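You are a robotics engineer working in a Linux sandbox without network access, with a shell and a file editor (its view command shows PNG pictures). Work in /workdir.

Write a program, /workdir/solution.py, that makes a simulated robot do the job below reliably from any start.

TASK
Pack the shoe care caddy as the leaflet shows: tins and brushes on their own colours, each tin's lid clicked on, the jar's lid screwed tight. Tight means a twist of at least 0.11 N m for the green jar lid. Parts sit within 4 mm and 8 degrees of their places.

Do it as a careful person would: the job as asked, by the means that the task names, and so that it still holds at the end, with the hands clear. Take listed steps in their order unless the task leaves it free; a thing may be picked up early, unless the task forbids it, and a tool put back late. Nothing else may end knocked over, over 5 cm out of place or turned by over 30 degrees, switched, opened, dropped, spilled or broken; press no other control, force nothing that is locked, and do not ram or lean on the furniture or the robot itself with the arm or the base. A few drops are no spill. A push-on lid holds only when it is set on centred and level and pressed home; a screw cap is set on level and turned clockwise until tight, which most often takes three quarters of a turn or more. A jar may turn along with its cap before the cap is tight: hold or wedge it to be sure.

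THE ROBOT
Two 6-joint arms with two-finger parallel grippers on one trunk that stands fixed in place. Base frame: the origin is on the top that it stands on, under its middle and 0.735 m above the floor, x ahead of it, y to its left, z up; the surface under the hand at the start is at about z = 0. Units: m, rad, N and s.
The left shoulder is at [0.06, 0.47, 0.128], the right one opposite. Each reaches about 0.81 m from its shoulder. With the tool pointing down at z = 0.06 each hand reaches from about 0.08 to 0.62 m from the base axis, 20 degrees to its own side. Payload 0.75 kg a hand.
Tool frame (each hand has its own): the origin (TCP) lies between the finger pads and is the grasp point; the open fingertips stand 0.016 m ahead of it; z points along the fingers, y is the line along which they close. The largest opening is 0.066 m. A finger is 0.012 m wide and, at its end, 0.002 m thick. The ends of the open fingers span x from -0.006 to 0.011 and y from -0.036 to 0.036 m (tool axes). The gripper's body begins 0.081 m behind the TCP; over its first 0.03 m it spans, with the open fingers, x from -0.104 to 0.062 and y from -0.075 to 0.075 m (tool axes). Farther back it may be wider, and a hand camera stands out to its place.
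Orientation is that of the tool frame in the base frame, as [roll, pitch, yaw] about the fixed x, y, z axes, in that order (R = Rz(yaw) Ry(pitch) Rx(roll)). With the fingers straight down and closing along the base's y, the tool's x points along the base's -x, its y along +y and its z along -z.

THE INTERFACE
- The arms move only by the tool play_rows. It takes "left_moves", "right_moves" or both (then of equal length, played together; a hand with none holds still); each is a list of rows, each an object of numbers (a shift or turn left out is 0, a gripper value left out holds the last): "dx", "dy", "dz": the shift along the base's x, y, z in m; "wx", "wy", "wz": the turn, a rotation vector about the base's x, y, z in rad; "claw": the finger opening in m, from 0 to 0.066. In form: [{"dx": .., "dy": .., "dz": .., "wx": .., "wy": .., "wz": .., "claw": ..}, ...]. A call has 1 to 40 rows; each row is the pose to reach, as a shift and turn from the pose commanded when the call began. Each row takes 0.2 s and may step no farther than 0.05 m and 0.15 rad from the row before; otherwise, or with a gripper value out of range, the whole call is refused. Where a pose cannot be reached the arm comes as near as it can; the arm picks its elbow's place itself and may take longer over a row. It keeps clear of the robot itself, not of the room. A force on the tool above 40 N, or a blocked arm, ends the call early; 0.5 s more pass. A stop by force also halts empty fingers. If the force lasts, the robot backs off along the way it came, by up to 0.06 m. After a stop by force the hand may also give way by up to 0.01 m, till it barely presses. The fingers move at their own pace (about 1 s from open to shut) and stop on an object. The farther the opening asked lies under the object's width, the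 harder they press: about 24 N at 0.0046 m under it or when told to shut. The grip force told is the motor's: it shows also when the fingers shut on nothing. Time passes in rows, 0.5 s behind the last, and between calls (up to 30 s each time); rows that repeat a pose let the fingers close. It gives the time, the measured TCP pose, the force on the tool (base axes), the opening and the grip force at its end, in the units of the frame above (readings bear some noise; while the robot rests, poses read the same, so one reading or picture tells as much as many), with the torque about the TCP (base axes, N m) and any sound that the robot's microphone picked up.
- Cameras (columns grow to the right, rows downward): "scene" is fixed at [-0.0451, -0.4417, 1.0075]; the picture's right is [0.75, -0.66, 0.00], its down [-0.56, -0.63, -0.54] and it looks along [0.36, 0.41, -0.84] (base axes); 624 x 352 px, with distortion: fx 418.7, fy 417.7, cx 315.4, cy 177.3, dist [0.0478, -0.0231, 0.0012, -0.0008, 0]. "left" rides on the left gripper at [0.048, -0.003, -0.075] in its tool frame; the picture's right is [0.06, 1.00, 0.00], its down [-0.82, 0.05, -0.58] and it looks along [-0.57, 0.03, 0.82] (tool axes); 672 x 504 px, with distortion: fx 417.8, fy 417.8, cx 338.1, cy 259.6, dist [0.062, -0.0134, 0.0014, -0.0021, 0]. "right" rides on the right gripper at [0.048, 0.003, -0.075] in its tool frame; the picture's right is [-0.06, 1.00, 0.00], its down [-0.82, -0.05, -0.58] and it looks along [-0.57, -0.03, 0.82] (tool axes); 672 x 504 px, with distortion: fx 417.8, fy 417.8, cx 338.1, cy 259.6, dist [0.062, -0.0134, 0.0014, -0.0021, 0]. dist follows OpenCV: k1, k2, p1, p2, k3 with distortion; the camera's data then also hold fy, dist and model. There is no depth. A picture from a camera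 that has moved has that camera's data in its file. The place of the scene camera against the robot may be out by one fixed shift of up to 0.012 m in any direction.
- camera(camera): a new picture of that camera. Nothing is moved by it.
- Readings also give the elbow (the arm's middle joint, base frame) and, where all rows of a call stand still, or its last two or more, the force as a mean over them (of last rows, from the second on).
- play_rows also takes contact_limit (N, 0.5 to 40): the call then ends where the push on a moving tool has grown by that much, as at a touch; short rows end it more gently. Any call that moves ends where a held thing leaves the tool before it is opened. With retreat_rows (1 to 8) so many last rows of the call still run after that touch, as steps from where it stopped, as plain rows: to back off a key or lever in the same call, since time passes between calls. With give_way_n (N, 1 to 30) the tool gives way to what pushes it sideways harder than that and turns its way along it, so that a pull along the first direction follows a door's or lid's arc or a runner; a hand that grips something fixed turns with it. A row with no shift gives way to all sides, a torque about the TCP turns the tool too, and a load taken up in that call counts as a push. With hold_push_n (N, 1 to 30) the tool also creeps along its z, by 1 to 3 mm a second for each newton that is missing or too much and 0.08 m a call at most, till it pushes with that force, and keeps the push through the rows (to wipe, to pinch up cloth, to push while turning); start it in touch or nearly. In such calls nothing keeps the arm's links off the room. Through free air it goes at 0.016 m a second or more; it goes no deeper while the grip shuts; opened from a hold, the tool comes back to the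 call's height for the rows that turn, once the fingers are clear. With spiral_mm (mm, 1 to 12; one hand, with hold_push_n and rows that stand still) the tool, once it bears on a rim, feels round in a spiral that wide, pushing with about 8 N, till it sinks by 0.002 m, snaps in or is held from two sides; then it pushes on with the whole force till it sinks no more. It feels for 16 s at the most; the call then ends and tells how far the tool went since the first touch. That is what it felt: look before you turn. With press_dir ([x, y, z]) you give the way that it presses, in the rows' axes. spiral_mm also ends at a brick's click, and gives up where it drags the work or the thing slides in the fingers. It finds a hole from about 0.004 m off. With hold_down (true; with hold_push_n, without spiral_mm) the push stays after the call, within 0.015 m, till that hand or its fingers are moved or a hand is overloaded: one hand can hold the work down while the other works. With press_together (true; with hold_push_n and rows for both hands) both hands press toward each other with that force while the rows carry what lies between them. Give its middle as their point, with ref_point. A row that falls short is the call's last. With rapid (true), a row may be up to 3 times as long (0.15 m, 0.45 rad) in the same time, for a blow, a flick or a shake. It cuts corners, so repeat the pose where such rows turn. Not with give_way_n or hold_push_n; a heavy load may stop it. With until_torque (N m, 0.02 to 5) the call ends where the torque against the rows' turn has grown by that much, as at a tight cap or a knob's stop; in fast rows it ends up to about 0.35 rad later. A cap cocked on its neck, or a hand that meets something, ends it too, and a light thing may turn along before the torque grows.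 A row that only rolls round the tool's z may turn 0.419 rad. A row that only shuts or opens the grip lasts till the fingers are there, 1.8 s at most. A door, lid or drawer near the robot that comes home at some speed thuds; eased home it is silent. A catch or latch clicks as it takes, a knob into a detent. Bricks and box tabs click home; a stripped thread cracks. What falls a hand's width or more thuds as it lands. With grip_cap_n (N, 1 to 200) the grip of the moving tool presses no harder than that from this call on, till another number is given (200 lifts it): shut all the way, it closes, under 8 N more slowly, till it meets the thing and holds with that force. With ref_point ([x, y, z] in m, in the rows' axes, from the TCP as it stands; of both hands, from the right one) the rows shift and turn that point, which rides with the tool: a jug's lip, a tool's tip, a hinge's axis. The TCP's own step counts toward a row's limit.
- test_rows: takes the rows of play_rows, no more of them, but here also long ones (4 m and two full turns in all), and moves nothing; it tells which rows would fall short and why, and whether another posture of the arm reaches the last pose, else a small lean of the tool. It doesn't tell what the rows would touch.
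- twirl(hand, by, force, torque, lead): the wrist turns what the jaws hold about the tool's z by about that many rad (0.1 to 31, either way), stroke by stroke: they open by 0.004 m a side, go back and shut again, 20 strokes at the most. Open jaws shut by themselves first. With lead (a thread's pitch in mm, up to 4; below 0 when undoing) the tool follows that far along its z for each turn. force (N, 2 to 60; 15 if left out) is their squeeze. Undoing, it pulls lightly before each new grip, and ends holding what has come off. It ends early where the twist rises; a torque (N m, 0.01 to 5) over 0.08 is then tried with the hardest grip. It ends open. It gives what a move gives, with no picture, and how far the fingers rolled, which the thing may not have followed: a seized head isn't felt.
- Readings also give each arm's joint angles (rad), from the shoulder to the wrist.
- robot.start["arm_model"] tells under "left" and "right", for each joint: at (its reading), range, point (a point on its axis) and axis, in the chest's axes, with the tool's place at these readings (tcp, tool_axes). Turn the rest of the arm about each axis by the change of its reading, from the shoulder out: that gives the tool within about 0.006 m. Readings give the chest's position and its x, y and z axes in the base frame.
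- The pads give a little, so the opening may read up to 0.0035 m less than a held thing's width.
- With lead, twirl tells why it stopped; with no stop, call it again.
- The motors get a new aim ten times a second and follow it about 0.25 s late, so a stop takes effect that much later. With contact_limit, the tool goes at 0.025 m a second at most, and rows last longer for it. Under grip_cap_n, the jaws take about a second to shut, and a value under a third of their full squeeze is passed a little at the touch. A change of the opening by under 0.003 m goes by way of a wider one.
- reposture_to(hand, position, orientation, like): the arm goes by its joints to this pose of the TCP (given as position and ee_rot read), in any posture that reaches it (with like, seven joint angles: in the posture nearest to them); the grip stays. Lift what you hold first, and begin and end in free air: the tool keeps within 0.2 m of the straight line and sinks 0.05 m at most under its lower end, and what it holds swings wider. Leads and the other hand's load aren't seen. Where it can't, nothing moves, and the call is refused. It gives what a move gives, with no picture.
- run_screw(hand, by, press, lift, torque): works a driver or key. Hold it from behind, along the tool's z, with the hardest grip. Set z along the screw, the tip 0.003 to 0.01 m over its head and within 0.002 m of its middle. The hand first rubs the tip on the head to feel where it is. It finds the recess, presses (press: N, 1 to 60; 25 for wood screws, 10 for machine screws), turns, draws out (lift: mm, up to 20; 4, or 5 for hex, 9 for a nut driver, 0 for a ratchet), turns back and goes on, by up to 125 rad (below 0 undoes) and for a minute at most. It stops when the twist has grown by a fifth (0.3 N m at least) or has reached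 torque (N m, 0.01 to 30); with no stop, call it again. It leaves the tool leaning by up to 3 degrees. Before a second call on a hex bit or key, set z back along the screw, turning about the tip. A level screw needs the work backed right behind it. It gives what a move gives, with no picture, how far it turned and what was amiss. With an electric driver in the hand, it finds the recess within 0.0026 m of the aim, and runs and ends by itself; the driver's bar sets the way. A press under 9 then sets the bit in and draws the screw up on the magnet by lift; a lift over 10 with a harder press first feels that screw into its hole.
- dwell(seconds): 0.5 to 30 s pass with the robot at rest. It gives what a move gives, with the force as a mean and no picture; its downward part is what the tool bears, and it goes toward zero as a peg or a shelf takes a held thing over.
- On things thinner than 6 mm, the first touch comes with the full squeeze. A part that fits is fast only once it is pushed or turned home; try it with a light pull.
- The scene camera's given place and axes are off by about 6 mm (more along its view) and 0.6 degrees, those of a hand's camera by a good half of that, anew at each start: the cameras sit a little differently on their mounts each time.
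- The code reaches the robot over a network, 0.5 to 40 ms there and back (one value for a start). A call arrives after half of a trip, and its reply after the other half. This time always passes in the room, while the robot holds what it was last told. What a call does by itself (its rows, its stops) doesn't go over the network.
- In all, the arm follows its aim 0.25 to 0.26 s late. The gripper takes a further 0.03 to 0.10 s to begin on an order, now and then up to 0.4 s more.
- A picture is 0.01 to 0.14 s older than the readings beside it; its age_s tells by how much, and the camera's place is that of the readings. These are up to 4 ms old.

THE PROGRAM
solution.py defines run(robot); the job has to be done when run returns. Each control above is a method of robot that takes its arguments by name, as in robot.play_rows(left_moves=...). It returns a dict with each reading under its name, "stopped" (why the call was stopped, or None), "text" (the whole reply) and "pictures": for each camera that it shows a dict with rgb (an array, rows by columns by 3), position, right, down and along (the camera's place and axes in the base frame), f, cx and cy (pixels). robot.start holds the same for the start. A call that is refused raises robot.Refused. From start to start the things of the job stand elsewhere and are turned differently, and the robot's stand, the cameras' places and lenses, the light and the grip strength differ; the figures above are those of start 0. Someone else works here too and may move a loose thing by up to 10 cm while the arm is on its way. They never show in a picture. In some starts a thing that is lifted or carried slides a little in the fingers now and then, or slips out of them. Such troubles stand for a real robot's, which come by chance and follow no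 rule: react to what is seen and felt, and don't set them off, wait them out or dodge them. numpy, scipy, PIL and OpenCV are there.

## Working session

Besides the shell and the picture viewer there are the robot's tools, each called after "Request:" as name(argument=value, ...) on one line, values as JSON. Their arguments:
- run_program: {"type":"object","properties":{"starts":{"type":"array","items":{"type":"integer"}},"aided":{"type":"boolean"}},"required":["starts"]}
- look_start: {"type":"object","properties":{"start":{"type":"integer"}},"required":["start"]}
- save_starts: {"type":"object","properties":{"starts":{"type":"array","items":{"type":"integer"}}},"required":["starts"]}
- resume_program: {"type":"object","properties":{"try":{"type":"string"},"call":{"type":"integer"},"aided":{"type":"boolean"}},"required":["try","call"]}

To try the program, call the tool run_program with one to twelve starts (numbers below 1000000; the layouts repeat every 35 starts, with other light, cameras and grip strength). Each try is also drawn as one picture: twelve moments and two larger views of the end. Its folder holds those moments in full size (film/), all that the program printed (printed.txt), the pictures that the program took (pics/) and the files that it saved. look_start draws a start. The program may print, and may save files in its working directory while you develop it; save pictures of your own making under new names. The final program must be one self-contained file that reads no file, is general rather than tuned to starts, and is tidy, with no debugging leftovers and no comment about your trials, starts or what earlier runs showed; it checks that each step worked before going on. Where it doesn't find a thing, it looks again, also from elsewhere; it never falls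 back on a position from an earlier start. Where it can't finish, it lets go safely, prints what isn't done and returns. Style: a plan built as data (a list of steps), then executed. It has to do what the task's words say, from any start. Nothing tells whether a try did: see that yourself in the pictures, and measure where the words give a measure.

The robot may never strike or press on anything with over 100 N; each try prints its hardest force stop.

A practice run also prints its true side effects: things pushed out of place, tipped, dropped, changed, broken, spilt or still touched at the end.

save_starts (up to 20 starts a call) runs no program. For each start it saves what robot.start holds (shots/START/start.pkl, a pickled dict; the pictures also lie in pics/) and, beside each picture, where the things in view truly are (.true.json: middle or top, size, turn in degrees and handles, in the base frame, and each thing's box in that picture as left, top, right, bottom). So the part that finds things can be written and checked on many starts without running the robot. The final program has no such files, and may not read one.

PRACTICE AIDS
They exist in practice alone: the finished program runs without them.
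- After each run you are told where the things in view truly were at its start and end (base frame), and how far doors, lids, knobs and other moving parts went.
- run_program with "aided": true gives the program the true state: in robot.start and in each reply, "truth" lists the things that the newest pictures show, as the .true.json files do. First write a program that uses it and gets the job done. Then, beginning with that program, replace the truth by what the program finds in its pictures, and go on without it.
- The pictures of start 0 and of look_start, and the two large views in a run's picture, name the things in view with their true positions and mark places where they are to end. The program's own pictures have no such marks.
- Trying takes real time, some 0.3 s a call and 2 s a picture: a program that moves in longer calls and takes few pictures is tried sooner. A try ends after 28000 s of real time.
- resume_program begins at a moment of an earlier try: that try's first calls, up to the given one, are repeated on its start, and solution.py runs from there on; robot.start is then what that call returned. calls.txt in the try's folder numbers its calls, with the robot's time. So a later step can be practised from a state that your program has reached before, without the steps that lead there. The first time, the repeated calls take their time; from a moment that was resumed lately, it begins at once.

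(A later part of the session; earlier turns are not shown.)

```bash
cd /workdir && cat src/h_pack.py
```

```text
# ---------------------------------------------------------------- handling things

LIFT, HOVER, ENTRY = 0.045, 0.006, 0.005
RELAY_COST, TOPPLE_COST = 0.9, 6
THREAD = 4.5 * MM
SEATED = spread([MM, MM, 1.5 * MM], 0.02)


def squared(kind, frame):
    """A round thing's pose, turned about its own axis till its y is level."""
    if kind.turns < ROUND or frame[2, 2] > 0.999:
        return frame
    return frame @ pose(axes=about(Z, np.arctan2(frame[2, 1], frame[2, 0])))


def misfit(thing, frame, goal):
    """The shift of a thing's foot and the turn that would bring it to its goal, or to the nearest twin of that."""
    twists = twist_between(frame, goal @ thing.kind.twins)
    twist = twists[size(twists[:, 3:]).argmin()]
    if thing.kind.turns == ROUND:
        twist[3:] -= (twist[3:] @ goal[:3, 2]) * goal[:3, 2]
    return twist


def likeliest(knocks):
    """Where a pocket most likely is, given where a thing met its rim, and how that tilted it in the fingers."""
    offsets = np.mgrid[-3:3.1:0.25, -3:3.1:0.25, 0:1].reshape(3, -1).T * MM
    chance = np.exp(-(size(offsets) / (1.6 * MM)) ** 2)
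    for place, tilt in knocks:
        away = offsets - place * [1, 1, 0]
        chance *= 1 - 0.6 * np.exp(-(size(away) / (0.8 * MM)) ** 2)
        if size(tilt) > 0.015:
            chance *= 1 + 0.7 * np.tanh(away @ unit(np.cross(tilt, Z)) / MM)
    return offsets[chance.argmax()]


def edge_on(thing, hold):
    """Whether the camera of a hand that holds a thing so would see no more than its edge."""
    return np.ptp(thing.shape.corners @ hold[:3, 1]) < 0.012


def resting(views, thing, others):
    """Fits a standing thing in close views. Where that fits as well, it is taken to sit at home or to rest level."""
    shape, frame = thing.shape, thing.frame
    free = follow_up(views, shape, frame, spread([3 * MM, 3 * MM, 1.5 * MM], [0.04, 0.04, 0.06]),
                     spread([0.012, 0.012, 0.002], [0.06, 0.06, 0.15]), others, carry(frame, shape.middle[None])[0])
    miss, change = misfit(thing, free.frame, thing.home), twist_between(frame, free.frame)
    if size(miss[:3]) < 0.018 and size(miss[3:]) < 0.3:
        rests = [(nudge(free.frame, miss), SEATED), (nudge(frame, misfit(thing, frame, thing.home) * [1, 1, 0, 1, 1, 1]), SEATED)]
    else:
        rests = [(frame, LEVEL), (nudge(frame, change * [1, 1, 0, 0, 0, 1]), LEVEL), (laid_flat(thing.kind, free.frame), LEVEL)]
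    free.merit -= 0.07
    return max([Sighting(views, shape, *rest, others, CLOSE) for rest in rests] + [free],
               key=lambda sighting: sighting.merit)


class Handler(Cell):
    """Plans how a thing gets to its place, takes it and sets it down."""

    def costs(self, arm, thing, frames, lift, grips, widths):
        """What it costs to take or leave a thing at each pose by each grip, and the tool's best pose for that."""
        tools = frames[:, None, None] @ thing.kind.twins[:, None] @ grips
        lean = np.arccos(np.clip(-tools[..., 2, 2], -1, 1))
        roll = np.abs(tools[..., 2, 1])
        cost = np.where((lean < 1.65) & (roll < (0.45 if thing.kind.turns == ROUND else 0.9)), lean ** 2, np.inf)
        for width in np.unique(widths):
            pick = np.isfinite(cost) & (widths == width)
            if not pick.any():
                continue
            q = arm.solve(np.stack([tools[pick], shifted(tools[pick], lift * Z), tools[pick] @ pose(-STANDOFF * Z)], 1))
            extra = np.where(np.ptp(q, axis=1).max(1) < 0.9, strain(arm, q).max(1), np.inf)
            able = np.isfinite(extra)
            extra[able] += 0.3 * stride(q[able, 0], arm.q) * (arm.held is thing)
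            if able.any():
                gaps = self.gaps(arm, q[able].reshape(-1, 6), hand_balls(width), thing, parked=True)
                gaps = gaps.reshape(able.sum(), 3, -1).min(1)
                extra[able] += np.where(gaps.min(1) > 0, 0.5 * (np.maximum(1 - gaps / 0.016, 0) ** 2).sum(1), np.inf)
            cost[pick] += extra
        for failed in (tool for owner, tool in self.shunned if owner is arm):
            cost += 1.5 * np.exp(-size(twist_between(failed, tools) / np.repeat([0.025, 0.4], 3)) ** 2)
        return cost.min(1), np.take_along_axis(tools, cost.argmin(1)[:, None, :, None, None], 1)[:, 0]

    def spots(self, thing, near, rests=None, count=9):
        """Poses in which a thing may be put down for a while: on clear, level ground between the arms or near by."""
        shape, kind = thing.shape, thing.kind
        places = np.mgrid[-0.27:0.2:0.015, -0.48:0.48:0.02, 0:1].reshape(3, -1).T
        places[:, 2] = floor_at(places)
        bodies = self.furniture()[1:] + self.standing(thing)
        room = np.min([other.height(carry(inverse(frame), places + height * Z))
                       for other, frame in bodies if other is not CADDY for height in (0.005, 0.025)]
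                      + [part.height(places * [1, 1, 0] + 0.028 * Z) for part in CADDY.solids[1:]], 0)
        brink = np.abs(np.maximum(MAT.corners.min(0) - places, places - MAT.corners.max(0))[:, :2].max(1))
        frames = []
        overturned = thing.frame is None or thing.frame[2, 2] < -0.5
        for rest in rests or kind.rests[(kind.rests[:, 2, 2] > -0.5) | overturned][kind is HORN:]:
            body = (shape.corners - shape.middle) @ rest.T
            span, foot = (size(part[:, :2]).max() for part in (body, body[body[:, 2] < body[:, 2].min() + 3 * MM]))
            cost = np.where((room > span + 0.01) & (brink > foot + 0.006), -4 * np.minimum(room - span, 0.06), np.inf)
            cost += np.minimum(np.abs(places[:, 1]), 0.1 + size(places - near) / 2) + np.abs(places[:, 0] + 0.17) / 3
            yaws = max(12 // kind.turns, 1) if rest[2, 2] > 0.999 else 12
            axes = about(Z, np.arange(yaws) * 30 * DEG) @ rest
            for _ in range(count if yaws < 12 else count // 2):
                if np.isfinite(cost.min()):
                    place = places[cost.argmin()]
                    frames += list(pose(place - body[:, 2].min() * Z - axes @ shape.middle, axes))
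                    cost[size(places - place) < 0.06] = np.inf
        return np.array(frames).reshape(-1, 4, 4)

    def taken(self, thing):
        """Whether something else lies in a thing's place."""
        body = carry(thing.home, thing.shape.skin)
        return any(other.shape.height(carry(inverse(other.frame), body)).min() < -3 * MM for other in self.things
                   if other.frame is not None and other not in (thing, thing.under) and other.under is not thing)

    def prices(self, thing, frames, lift, pick, room=TAKING):
        """Costs and tool poses for the picked grips, first by the left arm and then by the right."""
        kind = thing.kind
        parts = [self.costs(arm, thing, frames, lift, kind.grips[pick], gape(kind.widths[pick], room)) for arm in self.arms]
        return np.hstack([cost + kind.costs[pick] for cost, _ in parts]), np.hstack([tools for _, tools in parts])

    def first_leg(self, thing, aside=False):
        """The start of the cheapest way home by the usual grips or, if that is poor, by any grip that can be had."""
        usual = thing.kind.usual
        leg = self.leg_by(thing, aside, usual)
        if leg is None or leg[-1] > 2 * SPARE:
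            take = self.prices(thing, thing.frame[None], LIFT, usual | True)[0].reshape(2, -1).min(0)
            take[usual] = np.inf
            leg = self.leg_by(thing, aside, usual | np.isfinite(take) & (take <= np.sort(take)[:40][-1]))
        return leg

    def leg_by(self, thing, aside, pick):
        """Plans a way home, direct or with stops; returns the first arm, width, tool pose and stop, and the whole cost."""
        kind, place = thing.kind, at(thing.frame)
        (take,), (tools,) = self.prices(thing, thing.frame[None], LIFT, pick)
        if np.isinf(take.min()) or not aside and self.taken(thing):
            return None
        (leave,), _ = self.prices(thing, thing.entry[None], thing.depth + 0.012, pick, LEAVING)
        direct, stops = leave + (np.inf if aside else 0), [None] * len(take)
        if kind.topples and thing.frame[2, 2] < 0.5:
            tips = shifted(self.spots(thing, place, kind.topples), 8 * MM * Z)
            if len(tips):
                tipping = self.prices(thing, tips, LIFT, pick, LEAVING)[0] + TOPPLE_COST
                stops = [tips[tip] if tipping[tip, grip] < direct[grip] else None for grip, tip in enumerate(tipping.argmin(0))]
                direct, leave = np.minimum(direct, tipping.min(0)), np.minimum(leave, tipping.min(0))
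        spots = self.spots(thing, place) if (take + direct).min() > RELAY_COST + 0.4 else []
        spots = spots[size(at(spots) - place) > 0.1] if aside else spots
        if len(spots):
            stay = self.prices(thing, spots, LIFT, pick)[0]
            onward = leave = np.minimum(leave, 20) if aside else leave
            for _ in range(3):
                via = stay + (stay + onward).min(1, keepdims=True) + RELAY_COST
                onward = np.minimum(leave, via.min(0))
            stops = [spots[spot] if via[spot, grip] < direct[grip] else stops[grip] for grip, spot in enumerate(via.argmin(0))]
            direct = np.minimum(direct, via.min(0))
        grip, total = (take + direct).argmin(), (take + direct).min()
        if np.isinf(total):
            return None
        return self.arms[grip // pick.sum()], kind.widths[pick][grip % pick.sum()], tools[grip], stops[grip], total

    def face(self, arm, tool):
        """Brings a hand's camera, if it can, to see the flat side of what a tool at this pose pinches."""
        outward = unit(at(tool) - arm.model.base)
        x, y, _ = outward + tool[:3, 1] * np.sign(tool[:3, 1] @ outward)
        return self.visit(arm, at(tool) - 0.04 * Z, 0.23, np.arctan2(y, x) / DEG, 45)

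    def looks(self, arm, thing):
        """Views of a thing by this arm and, if that is out to watch, by the other."""
        return [self.look(each, thing) for each in (arm, self.other(arm)) if each is arm or not each.parked]

    def refit(self, arm, thing):
        """Looks at a standing thing from close by and corrects its pose; gives it up if it is not there."""
        seen = resting(self.looks(arm, thing), thing, self.screens(thing))
        note('refit', thing, seen, thing.frame)
        moved = size(at(seen.frame) - at(thing.frame)) > 4 * MM
        if seen.share < (0.7 if seen.odds < -0.5 else 0.55 if moved else 0.35) or seen.pattern < 0:
            thing.lose()
        else:
            thing.frame = seen.frame

    def refit_held(self, arm):
        """Looks at the held thing and corrects how it sits in the fingers; returns its pose."""
        thing = arm.held
        if not arm.gripping:
            raise Trouble(thing.name + ' is not in the fingers')
        views, tool = self.looks(arm, thing), arm.tool()
        axes, slide = np.kron(np.eye(2), axes_of(tool)), max(6 * MM, 0.2 * thing.shape.reach)
        doubt, wide = (axes @ spread([shift, 0.5 * MM, shift], [0.02, turn, 0.02]) @ axes.T
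                       for shift, turn in ((2 * MM, 0.08), (slide, 0.25)))
        seen = follow_up(views, thing.shape, tool @ arm.grip, doubt, wide, self.screens(), carry(tool, PAD[None])[0])
        note('held', thing, seen, tool @ arm.grip)
        arm.grip = inverse(tool) @ seen.frame
        return seen.frame

    def approach(self, arm, thing, tool, opening):
        """Brings the tool to a pose at a thing, as corrected by a last look; returns the corrected pose."""
        hold = inverse(thing.frame) @ tool
        self.tried, arm.sounds = [(arm, tool)], ''
        self.park(self.other(arm))
        aside = edge_on(thing, hold) and self.face(arm, tool)
        if not aside:
            self.travel(arm, arm.solve(tool @ pose(-STANDOFF * Z)), opening)
        self.refit(arm, thing)
        change = np.ones(6) if thing.frame is None else misfit(thing, tool @ inverse(hold), thing.frame)
        if size(change[:3]) > 0.012 or size(change[3:]) > 0.2:
            self.tried = []
            thing.lose()
            raise Trouble(thing.name + ' is not where it was')
        tool = nudge(tool @ inverse(hold), change) @ hold
        if aside:
            self.travel(arm, arm.solve(tool @ pose(-STANDOFF * Z)), opening)
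        self.glide(arm, tool @ pose(-0.016 * Z))
        landing = Landing(arm, -0.016 * tool[:3, 2])
        for _ in range(4):
            landing.go(tool)
            if not 2 * MM < size(at(tool) - at(arm.tool())) < 8 * MM:
                break
            landing.ended_at(arm.tool())
        note('at grip', twist_between(tool, arm.tool()) * 1e3)
        if size(at(tool) - at(arm.tool())) > 4 * MM:
            raise Trouble('the hand does not get to the ' + thing.name)
        return tool

    def take(self, arm, thing, width, tool):
        hold = inverse(thing.frame) @ tool
        tool = self.approach(arm, thing, tool, gape(width, TAKING))
        if np.ptp(carry(thing.frame, thing.shape.corners)[:, 2]) < 9 * MM:
            self.glide(arm, shifted(arm.tool(), -5 * MM * Z), 2 * MM, touching=True)
        arm.claw(0, grip_cap_n=200)
        slip = twist_between(tool, arm.tool())
        closing = tool[:3, 1]
        centred = nudge(tool, np.r_[(slip[:3] @ closing) * closing, slip[3:] - (slip[3:] @ closing) * closing])
        arm.held, arm.width, arm.grip = thing, width, inverse(arm.tool()) @ centred @ inverse(hold)
        thing.lose()
        note('closed', arm.opening * 1e3, width * 1e3, arm.reply[arm.side + '_grip_force'])
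        if not arm.gripping:
            raise Trouble(thing.name + ' is not in the fingers')
        self.glide(arm, shifted(arm.tool(), LIFT * Z))

    def lower(self, arm, landing, goal, height, touching):
        """Brings the held thing down to this height over its goal; returns what is then seen to be amiss."""
        frame, hold = arm.tool() @ arm.grip, inverse(arm.grip)
        aim = nudge(frame, misfit(arm.held, frame, shifted(goal, height * Z)))
        landing.go(aim @ hold)
        if touching:
            self.touched()
        seen = self.refit_held(arm)
        miss, error = misfit(arm.held, seen, goal), twist_between(aim, arm.tool() @ inverse(hold))
        if touching:  # the hand gives way under the load, while the foot stays where it landed unless it is knocked aside
            landed = at(seen) - at(aim)
            error = np.r_[landed[:2] if size(landed[:2] - error[:2]) < 4 * MM else error[:2], 0, 0, 0, error[5]]
        landing.ended_at(nudge(aim, error) @ hold)
        note('  lower', height * 1e3, 'miss', miss * 1e3, 'arm', error[:3] * 1e3)
        return miss

    def sink(self, arm, goal, miss):
        """Lowers the held thing to its goal, a short way at a time, as long as it follows; returns the way left."""
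        left = -miss[2]
        for step in range(4):
            if left < 1.2 * MM or 'snap' in arm.sounds:
                break
            self.glide(arm, shifted(arm.tool(), -min(left + 2 * MM, 0.015) * Z), 3 * MM, touching=True)
            self.touched()
            before, left = left, -misfit(arm.held, self.refit_held(arm), goal)[2]
            note('  down', misfit(arm.held, arm.tool() @ arm.grip, goal) * 1e3)
            if step and before - left < 2 * MM:
                break
        return left

    def leaving(self, arm, frames, depth):
        """What it costs to leave the held thing at each pose, and the tool's pose there."""
        width = gape(np.array([arm.width]), LEAVING)
        cost, tools = self.costs(arm, arm.held, shifted(frames, 2.5 * MM * Z), depth + 0.01, inverse(arm.grip)[None], width)
        return cost[:, 0], tools[:, 0]

    def bring(self, arm, goal, depth):
        """Carries the held thing to above its goal, anew if it has slid in the fingers."""
        for _ in range(3):
            (cost,), (tool,) = self.leaving(arm, goal[None], depth)
            if not np.isfinite(cost):
                raise Trouble('the grip does not suit the place')
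            self.tried, grip = self.tried[:1] + [(arm, tool)], arm.grip
            self.travel(arm, arm.solve(shifted(tool, (depth + 0.022) * Z)))
            if edge_on(arm.held, inverse(grip)) and self.other(arm).parked:
                self.face(self.other(arm), tool)
            self.refit_held(arm)
            if size(twist_between(grip, arm.grip)[3:]) < 0.15:
                return

    def set_down(self, arm, goal):
        """Sets the held thing on the floor or at home; where it meets a rim there, it tries beside."""
        thing = arm.held
        depth = thing.depth * (size(at(goal) - at(thing.entry)) < MM)
        self.bring(arm, goal, depth)
        first_grip = arm.grip
        landing, miss, knocks, arm.sounds = Landing(arm, 0.016 * Z), np.ones(6), [], ''
        for _ in range(16):
            offset = likeliest(knocks)
            for _ in range(3):
                if size(miss[:2]) < 3.5 * MM and size(miss[3:]) < 0.05:
                    break
                miss = self.lower(arm, landing, goal, depth + HOVER, False)
            grip = arm.grip
            miss = self.lower(arm, landing, shifted(goal, offset), max(depth - ENTRY, -1.5 * MM), True)
            miss[:3] -= offset
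            if -miss[2] < depth - 1.5 * MM or not depth:
                if self.sink(arm, goal, miss) < max(3 * MM, depth - 0.012) or not depth:
                    return
            if 'snap' in arm.sounds:
                return
            knocks.append((-miss[:3], axes_of(arm.tool()) @ twist_between(grip, arm.grip)[3:]))
            miss = misfit(thing, arm.tool() @ arm.grip, goal)
            if size(twist_between(first_grip, arm.grip)[3:]) > 0.3:
                break
        raise Trouble(thing.name + ' does not go in')

    def let_go(self, arm):
        thing = arm.held
        thing.frame, arm.held = arm.tool() @ arm.grip, None
        arm.claw(gape(arm.width, LEAVING))
        self.withdraw(arm, thing)

    def put_away(self, arm):
        """Puts the held thing down wherever its grip allows; at worst in a pose that it will not keep, or from a height."""
        thing = arm.held
        self.glide(arm, shifted(arm.tool(), (thing.depth + 0.015) * Z))
        self.refit_held(arm)
        self.park(self.other(arm))
        askew = [tool_axes() @ axes_of(arm.grip)]
        for rests, height in ((None, 0), (None, 0.005), (askew, 0), (askew, 0.01), (askew, 0.025)):
            spots = shifted(self.spots(thing, at(arm.tool()), rests), height * Z)
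            cost = self.leaving(arm, spots, 0)[0]
            if np.isfinite(cost).any():
                self.set_down(arm, spots[cost.argmin()])
                return self.let_go(arm)
        raise Trouble('no room for the ' + thing.name)

    def withdraw(self, arm, thing):
        """Backs off a thing and sees how it stands; a lid that was heard to snap is home."""
        self.glide(arm, arm.tool() @ pose(-STANDOFF * Z))
        if thing.under is not None and 'snap' in arm.sounds:
            thing.frame, thing.packed, thing.fast = thing.home, True, True
        else:
            self.refit(arm, thing)

    def at_home(self, thing):
        miss = misfit(thing, thing.frame, thing.home)
        sunk = THREAD if thing.kind is JAR_LID else 0
        return size(miss[:2]) < 4 * MM and -3.5 * MM < miss[2] < 3.5 * MM + sunk and size(miss[3:]) < 6 * DEG
```

```bash
cd /workdir && cat src/f_find.py
```

```text
# ---------------------------------------------------------------- finding things

LEVEL = spread([3 * MM, 3 * MM, 0.2 * MM], [0.003, 0.003, 0.1])
JITTER = spread(MM, 0.003)  # by how much the views of a search may disagree
CLOSE = (14, 10, 7, 5, 3, 2)


def floor_at(points, bodies=()):
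    """Height of the table, the mat, the caddy or the top of one of these bodies under points."""
    floor = np.zeros(points.shape[:-1])
    for part in CADDY.solids:
        low, high = part.corners.min(0), part.corners.max(0)
        floor = np.maximum(floor, high[2] * ((points > low) & (points < high))[..., :2].all(-1))
    for shape, frame in bodies:
        corners = carry(frame, shape.corners)
        low, high = corners.min(0), corners.max(0)
        over = ((points > low) & (points < high))[..., :2].all(-1) & (high[2] > floor) & (high[2] < 0.07)
        over[over] = shape.height(carry(inverse(frame), points[over] * [1, 1, 0] + (high[2] - 4 * MM) * Z)) < 0
        floor[over] = high[2]
    return floor


def guesses(views, kind, bodies, count=2500):
    """Poses in which a thing would rest on the floor and put one of its paints on a pixel that asks for it."""
    dice, shape = np.random.default_rng(len(views)), kind.shape
    paints = np.unique(shape.paints)
    wants = np.array([[(cv2.blur(np.clip(LOG_CHANCES[paint, view.cells] - view.ground, -3, 3), (3, 3)) - 1).clip(0)
                       * view.usable * (view.depth < 0.6) for paint in paints] for view in views])
    if not wants.any():
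        return np.zeros((0, 4, 4))
    sums = np.cumsum(wants / (wants.sum((0, 2, 3), keepdims=True) + 100), dtype=float)
    seen, paint, row, column = np.unravel_index(np.searchsorted(sums, dice.random(count) * sums[-1]), wants.shape)
    axes = about(Z, dice.random(count) * 2 * np.pi) @ dice.choice(kind.rests, count)
    spots, rays = np.zeros((2, count, 3))
    for index, one in enumerate(paints):
        spots[paint == index] = dice.choice(shape.skin[shape.paints == one], (paint == index).sum())
    for index, view in enumerate(views):
        rays[seen == index] = view.rays(2.0 * np.c_[column, row][seen == index])
    spots, eyes = np.einsum('nij,nj->ni', axes, spots), np.array([at(view.eye) for view in views])[seen]
    heights, floor = spots[:, 2] - (axes[:, 2] @ shape.corners.T).min(1), MAT_TOP
    perched = dice.random(count) < 0.25 * bool(bodies)
    floor = np.where(perched, 0.04, floor)
    for _ in range(3):
        places = eyes + rays * ((floor + heights - eyes[:, 2]) / np.minimum(rays[:, 2], -0.05))[:, None] - spots
        floor = np.where(perched, *(floor_at(places + axes @ shape.middle, some) for some in (bodies, ())))
    return pose(places, axes)[(np.abs(places[:, :2]) < [0.39, 0.6]).all(1)]


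def facing(views, shape, frame, most=6):
    """The views that show a thing best."""
    points = carry(frame, shape.skin[::len(shape.skin) // 20])
    worth = np.array([view.shows(points).mean() / size(at(view.eye) - at(frame)) for view in views])
    return [views[index] for index in np.argsort(-worth)[:most] if worth[index] > 0.5]


def laid_flat(kind, frame):
    """The nearest pose in which a thing rests level on the floor, and which of its rests that is."""
    ups = kind.lows @ axes_of(frame).T
    nearest = ups[:, 2].argmax()
    up = ups[nearest]
    if kind.turns == ROUND:
        rests = kind.rests[:, 2, 2]
        level = rests[np.abs(rests - frame[2, 2]).argmin()]
        up = unit(Z - frame[2, 2] * frame[:3, 2]) * np.sqrt(1 - level ** 2) + level * frame[:3, 2]
    middle = carry(frame, kind.shape.middle[None])[0]
    flat = turned(frame, np.r_[0, 0, 0, np.cross(up, Z)], middle)
    return shifted(flat, (floor_at(middle) - carry(flat, kind.shape.corners)[:, 2].min()) * Z)


def tipped(shape, frame, bodies):
    """The pose that a thing takes when it tips off an edge under it; None if it would stay level."""
    tilts = np.multiply.outer(np.arange(0, 26) * DEG, [X, Y, -X, -Y]).reshape(-1, 3)
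    frames = turned(frame, np.c_[0 * tilts, tilts], carry(frame, shape.middle[None])[0])
    points = carry(frames, shape.edges[:, :3])
    rises = (floor_at(points, bodies) - points[..., 2]).max(1)
    best = (rises - 3 * MM * size(tilts)).argmin()
    return shifted(frames[best], rises[best] * Z) if size(tilts[best]) > 2.5 * DEG else None


class Sighting:
    """A pose fitted to the edges in pictures, and how well edges and colours bear it out."""

    def __init__(self, views, shape, frame, doubt, others, reaches=(7, 5, 3, 2, 2), pivot=None):
        self.views = views
        self.frame, _, self.share, self.length = fit_edges(views, shape, frame, doubt, others, pivot, reaches)
        odds, cells = np.array([colour_odds(view, shape, self.frame) for view in views]).T
        self.cells, self.odds = cells.sum(), odds.sum() / (cells.sum() + 30)
        if len(views) > 2 and self.share > 0.25:
            shares = [fit_edges([view], shape, self.frame, JITTER, others, pivot, (4, 2))[2] for view in views]
            self.share = np.average(shares, weights=np.sqrt(cells + 1))
        self.pattern = pattern_merit(views, shape, self.frame) if shape.pattern else 0.0
        self.merit = self.share + 0.2 * min(self.odds, 5 * self.share) + self.pattern


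def sight(views, kind, frame, others, spot=0.01, turn=0.4):
    """Fits a thing by its colours and then by its edges: level, tipped off an edge or, failing that, anyhow."""
    def fitted(frame, shift, tilt, turn):
        frame = climb(lambda frames: sum(colour_match(view, shape, frames, 150)[0] for view in views),
                      frame, spread(shift, [tilt, tilt, turn]), carry(frame, shape.middle[None])[0], 7, 120)[1]
        return Sighting(views, shape, frame, spread(np.minimum(shift, 3 * MM), [tilt, tilt, 0.1]), others)

    shape = kind.shape
    tries = [fitted(frame, [spot, spot, 1e-4], 1e-3, turn)]
    frame = tipped(shape, tries[0].frame, others[2:])
    if frame is not None:
        tries.append(fitted(frame, [3 * MM, 3 * MM, MM], 0.03, 0.1))
    best = max(tries, key=lambda sighting: sighting.merit)
    if best.share < 0.75:
        tries.append(fitted(best.frame, [4 * MM] * 3, 0.12, 0.15))
        tries[-1].merit -= 0.1
        tries.append(Sighting(views, shape, laid_flat(kind, tries[-1].frame), LEVEL, others))
    return max(tries, key=lambda sighting: sighting.merit)


def sightings(views, kind, others, count):
    """The likeliest few places and ways for a thing to lie."""
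    def rate(frames):
        odds, cells = sum(colour_match(view, shape, frames, 60) for view in views)
        return odds / (cells + 5e4 * shape.reach ** 2)

    def apart(frames, frame):
        ends = np.outer([0, max(shape.high[2], 0.03)], Z)
        return size(carry(frames, ends) - carry(frame, ends)).max(-1) > 0.02

    shape, dice, seeds = kind.shape, np.random.default_rng(1), []
    if not views:
        return []
    frames = guesses(views, kind, others[2:])
    for other, place in others:
        frames = frames[other.height(carry(inverse(place) @ frames, shape.middle[None])[:, 0]) > 0]
    merits = rate(frames) if len(frames) else np.zeros(1)
    while len(seeds) < 5 * count and merits.max() != 0 and np.isfinite(merits).any():
        seeds.append(frames[merits.argmax()])
        merits[~apart(frames, seeds[-1])] = -np.inf
    if not seeds:
        return []
    seeds = np.array(seeds)
    for reach in (1, 0.6, 0.3):
        twists = dice.normal(size=(len(seeds), 40, 6)) * [0.008, 0.008, 0, 0, 0, 0.4] * reach
        twists[:, 0] = 0
        frames = turned(seeds[:, None], twists, carry(seeds, shape.middle[None]))
        merits = rate(frames.reshape(-1, 4, 4)).reshape(len(seeds), -1)
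        seeds, merits = frames[np.arange(len(seeds)), merits.argmax(1)], merits.max(1)
    found = []
    while sum(1 if sighting.share > 0.2 else 0.3 for sighting in found) < count and merits.max() > 0.1:
        frame = seeds[merits.argmax()]
        merits[~apart(seeds, frame)] = 0
        best = facing(views, shape, frame)
        if best:
            found.append(sight(best, kind, frame, others, 0.005, 0.2))
    if found and kind.flip is not None:
        best = max(found, key=lambda sighting: sighting.merit - sighting.pattern)
        found.append(sight(best.views, kind, best.frame @ kind.flip, others, 0.003, 0.1))
    for sighting in found:
        sighting.merit -= 0.1 * (sighting.frame[2, 2] < 0.9) + 0.1 * (sighting.frame[2, 2] < -0.5 and not shape.pattern)
    return found


def sightings_near(views, shape, frame, others):
    """Fits of a thing in any attitude near a pose, such as askew in a pocket."""
    views, found = facing(views, shape, frame), []
    for reach in (0.1, 0.5, 1) if views else ():
        best = climb(lambda frames: sum(colour_match(view, shape, frames, 200)[0] for view in views), frame,
                     spread(0.015 * reach, 0.35 * reach), carry(frame, shape.middle[None])[0], 12, 200)[1]
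        found.append(Sighting(views, shape, best, spread(3 * MM, 0.06), others))
        found[-1].merit -= 0.1
    return found


def follow_up(views, shape, frame, doubt, wide, others, pivot):
    """Fits a thing in close views near where it was; if that leaves doubt, also turned, by its colours or slid lengthwise."""
    def better(start):
        again = Sighting(views, shape, start, doubt, others, CLOSE, pivot)
        return again if again.merit > seen.merit + 0.05 and again.length > 0.85 * seen.length else seen

    seen = Sighting(views, shape, frame, doubt, others, CLOSE, pivot)
    variances, axes = np.linalg.eigh(wide[3:, 3:])
    for turn in np.array([0.5, -0.5, 1, -1, 1.5, -1.5]) * np.sqrt(variances[-1]):
        if seen.share < 0.68:
            seen = better(turned(frame, np.r_[0, 0, 0, turn * axes[:, -1]], pivot))
    if seen.share < 0.75:
        seen = better(climb(lambda frames: sum(colour_match(view, shape, frames, 500)[0] for view in views),
                            frame, wide, pivot, 10)[1])
    if seen.share < 0.92:
        slides = pose(np.outer(np.arange(-7, 8) * 0.1 * shape.reach, np.eye(3)[(shape.high - shape.low).argmax()]))
        seen = better(max(seen.frame @ slides, key=lambda frame: sum(colour_odds(view, shape, frame)[0] for view in views)))
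    return seen


def matched_gain(views):
    """The factors that bring one camera's colours of table, mat and caddy to those of their paints."""
    samples = {'table': [], 'mat': [], 'wood': []}
    for view in views:
        view.depth[:] = np.inf
        shown = np.zeros(view.cells.shape, int)
        for shape in (TABLE, LEAFLET, CADDY):
            paints, front = view.expect(shape, np.eye(4))
            shown[front] = paints[front]
        for name, colours in samples.items():
            colours.append(view.colours[(shown == list(PAINTS).index(name)) & view.usable & (view.depth < 0.55)][::7])
    return np.exp(np.mean([np.log(0.935 * np.array(PAINTS[name][0]) / np.median(np.vstack(colours), 0))
                           for name, colours in samples.items()], 0))
```

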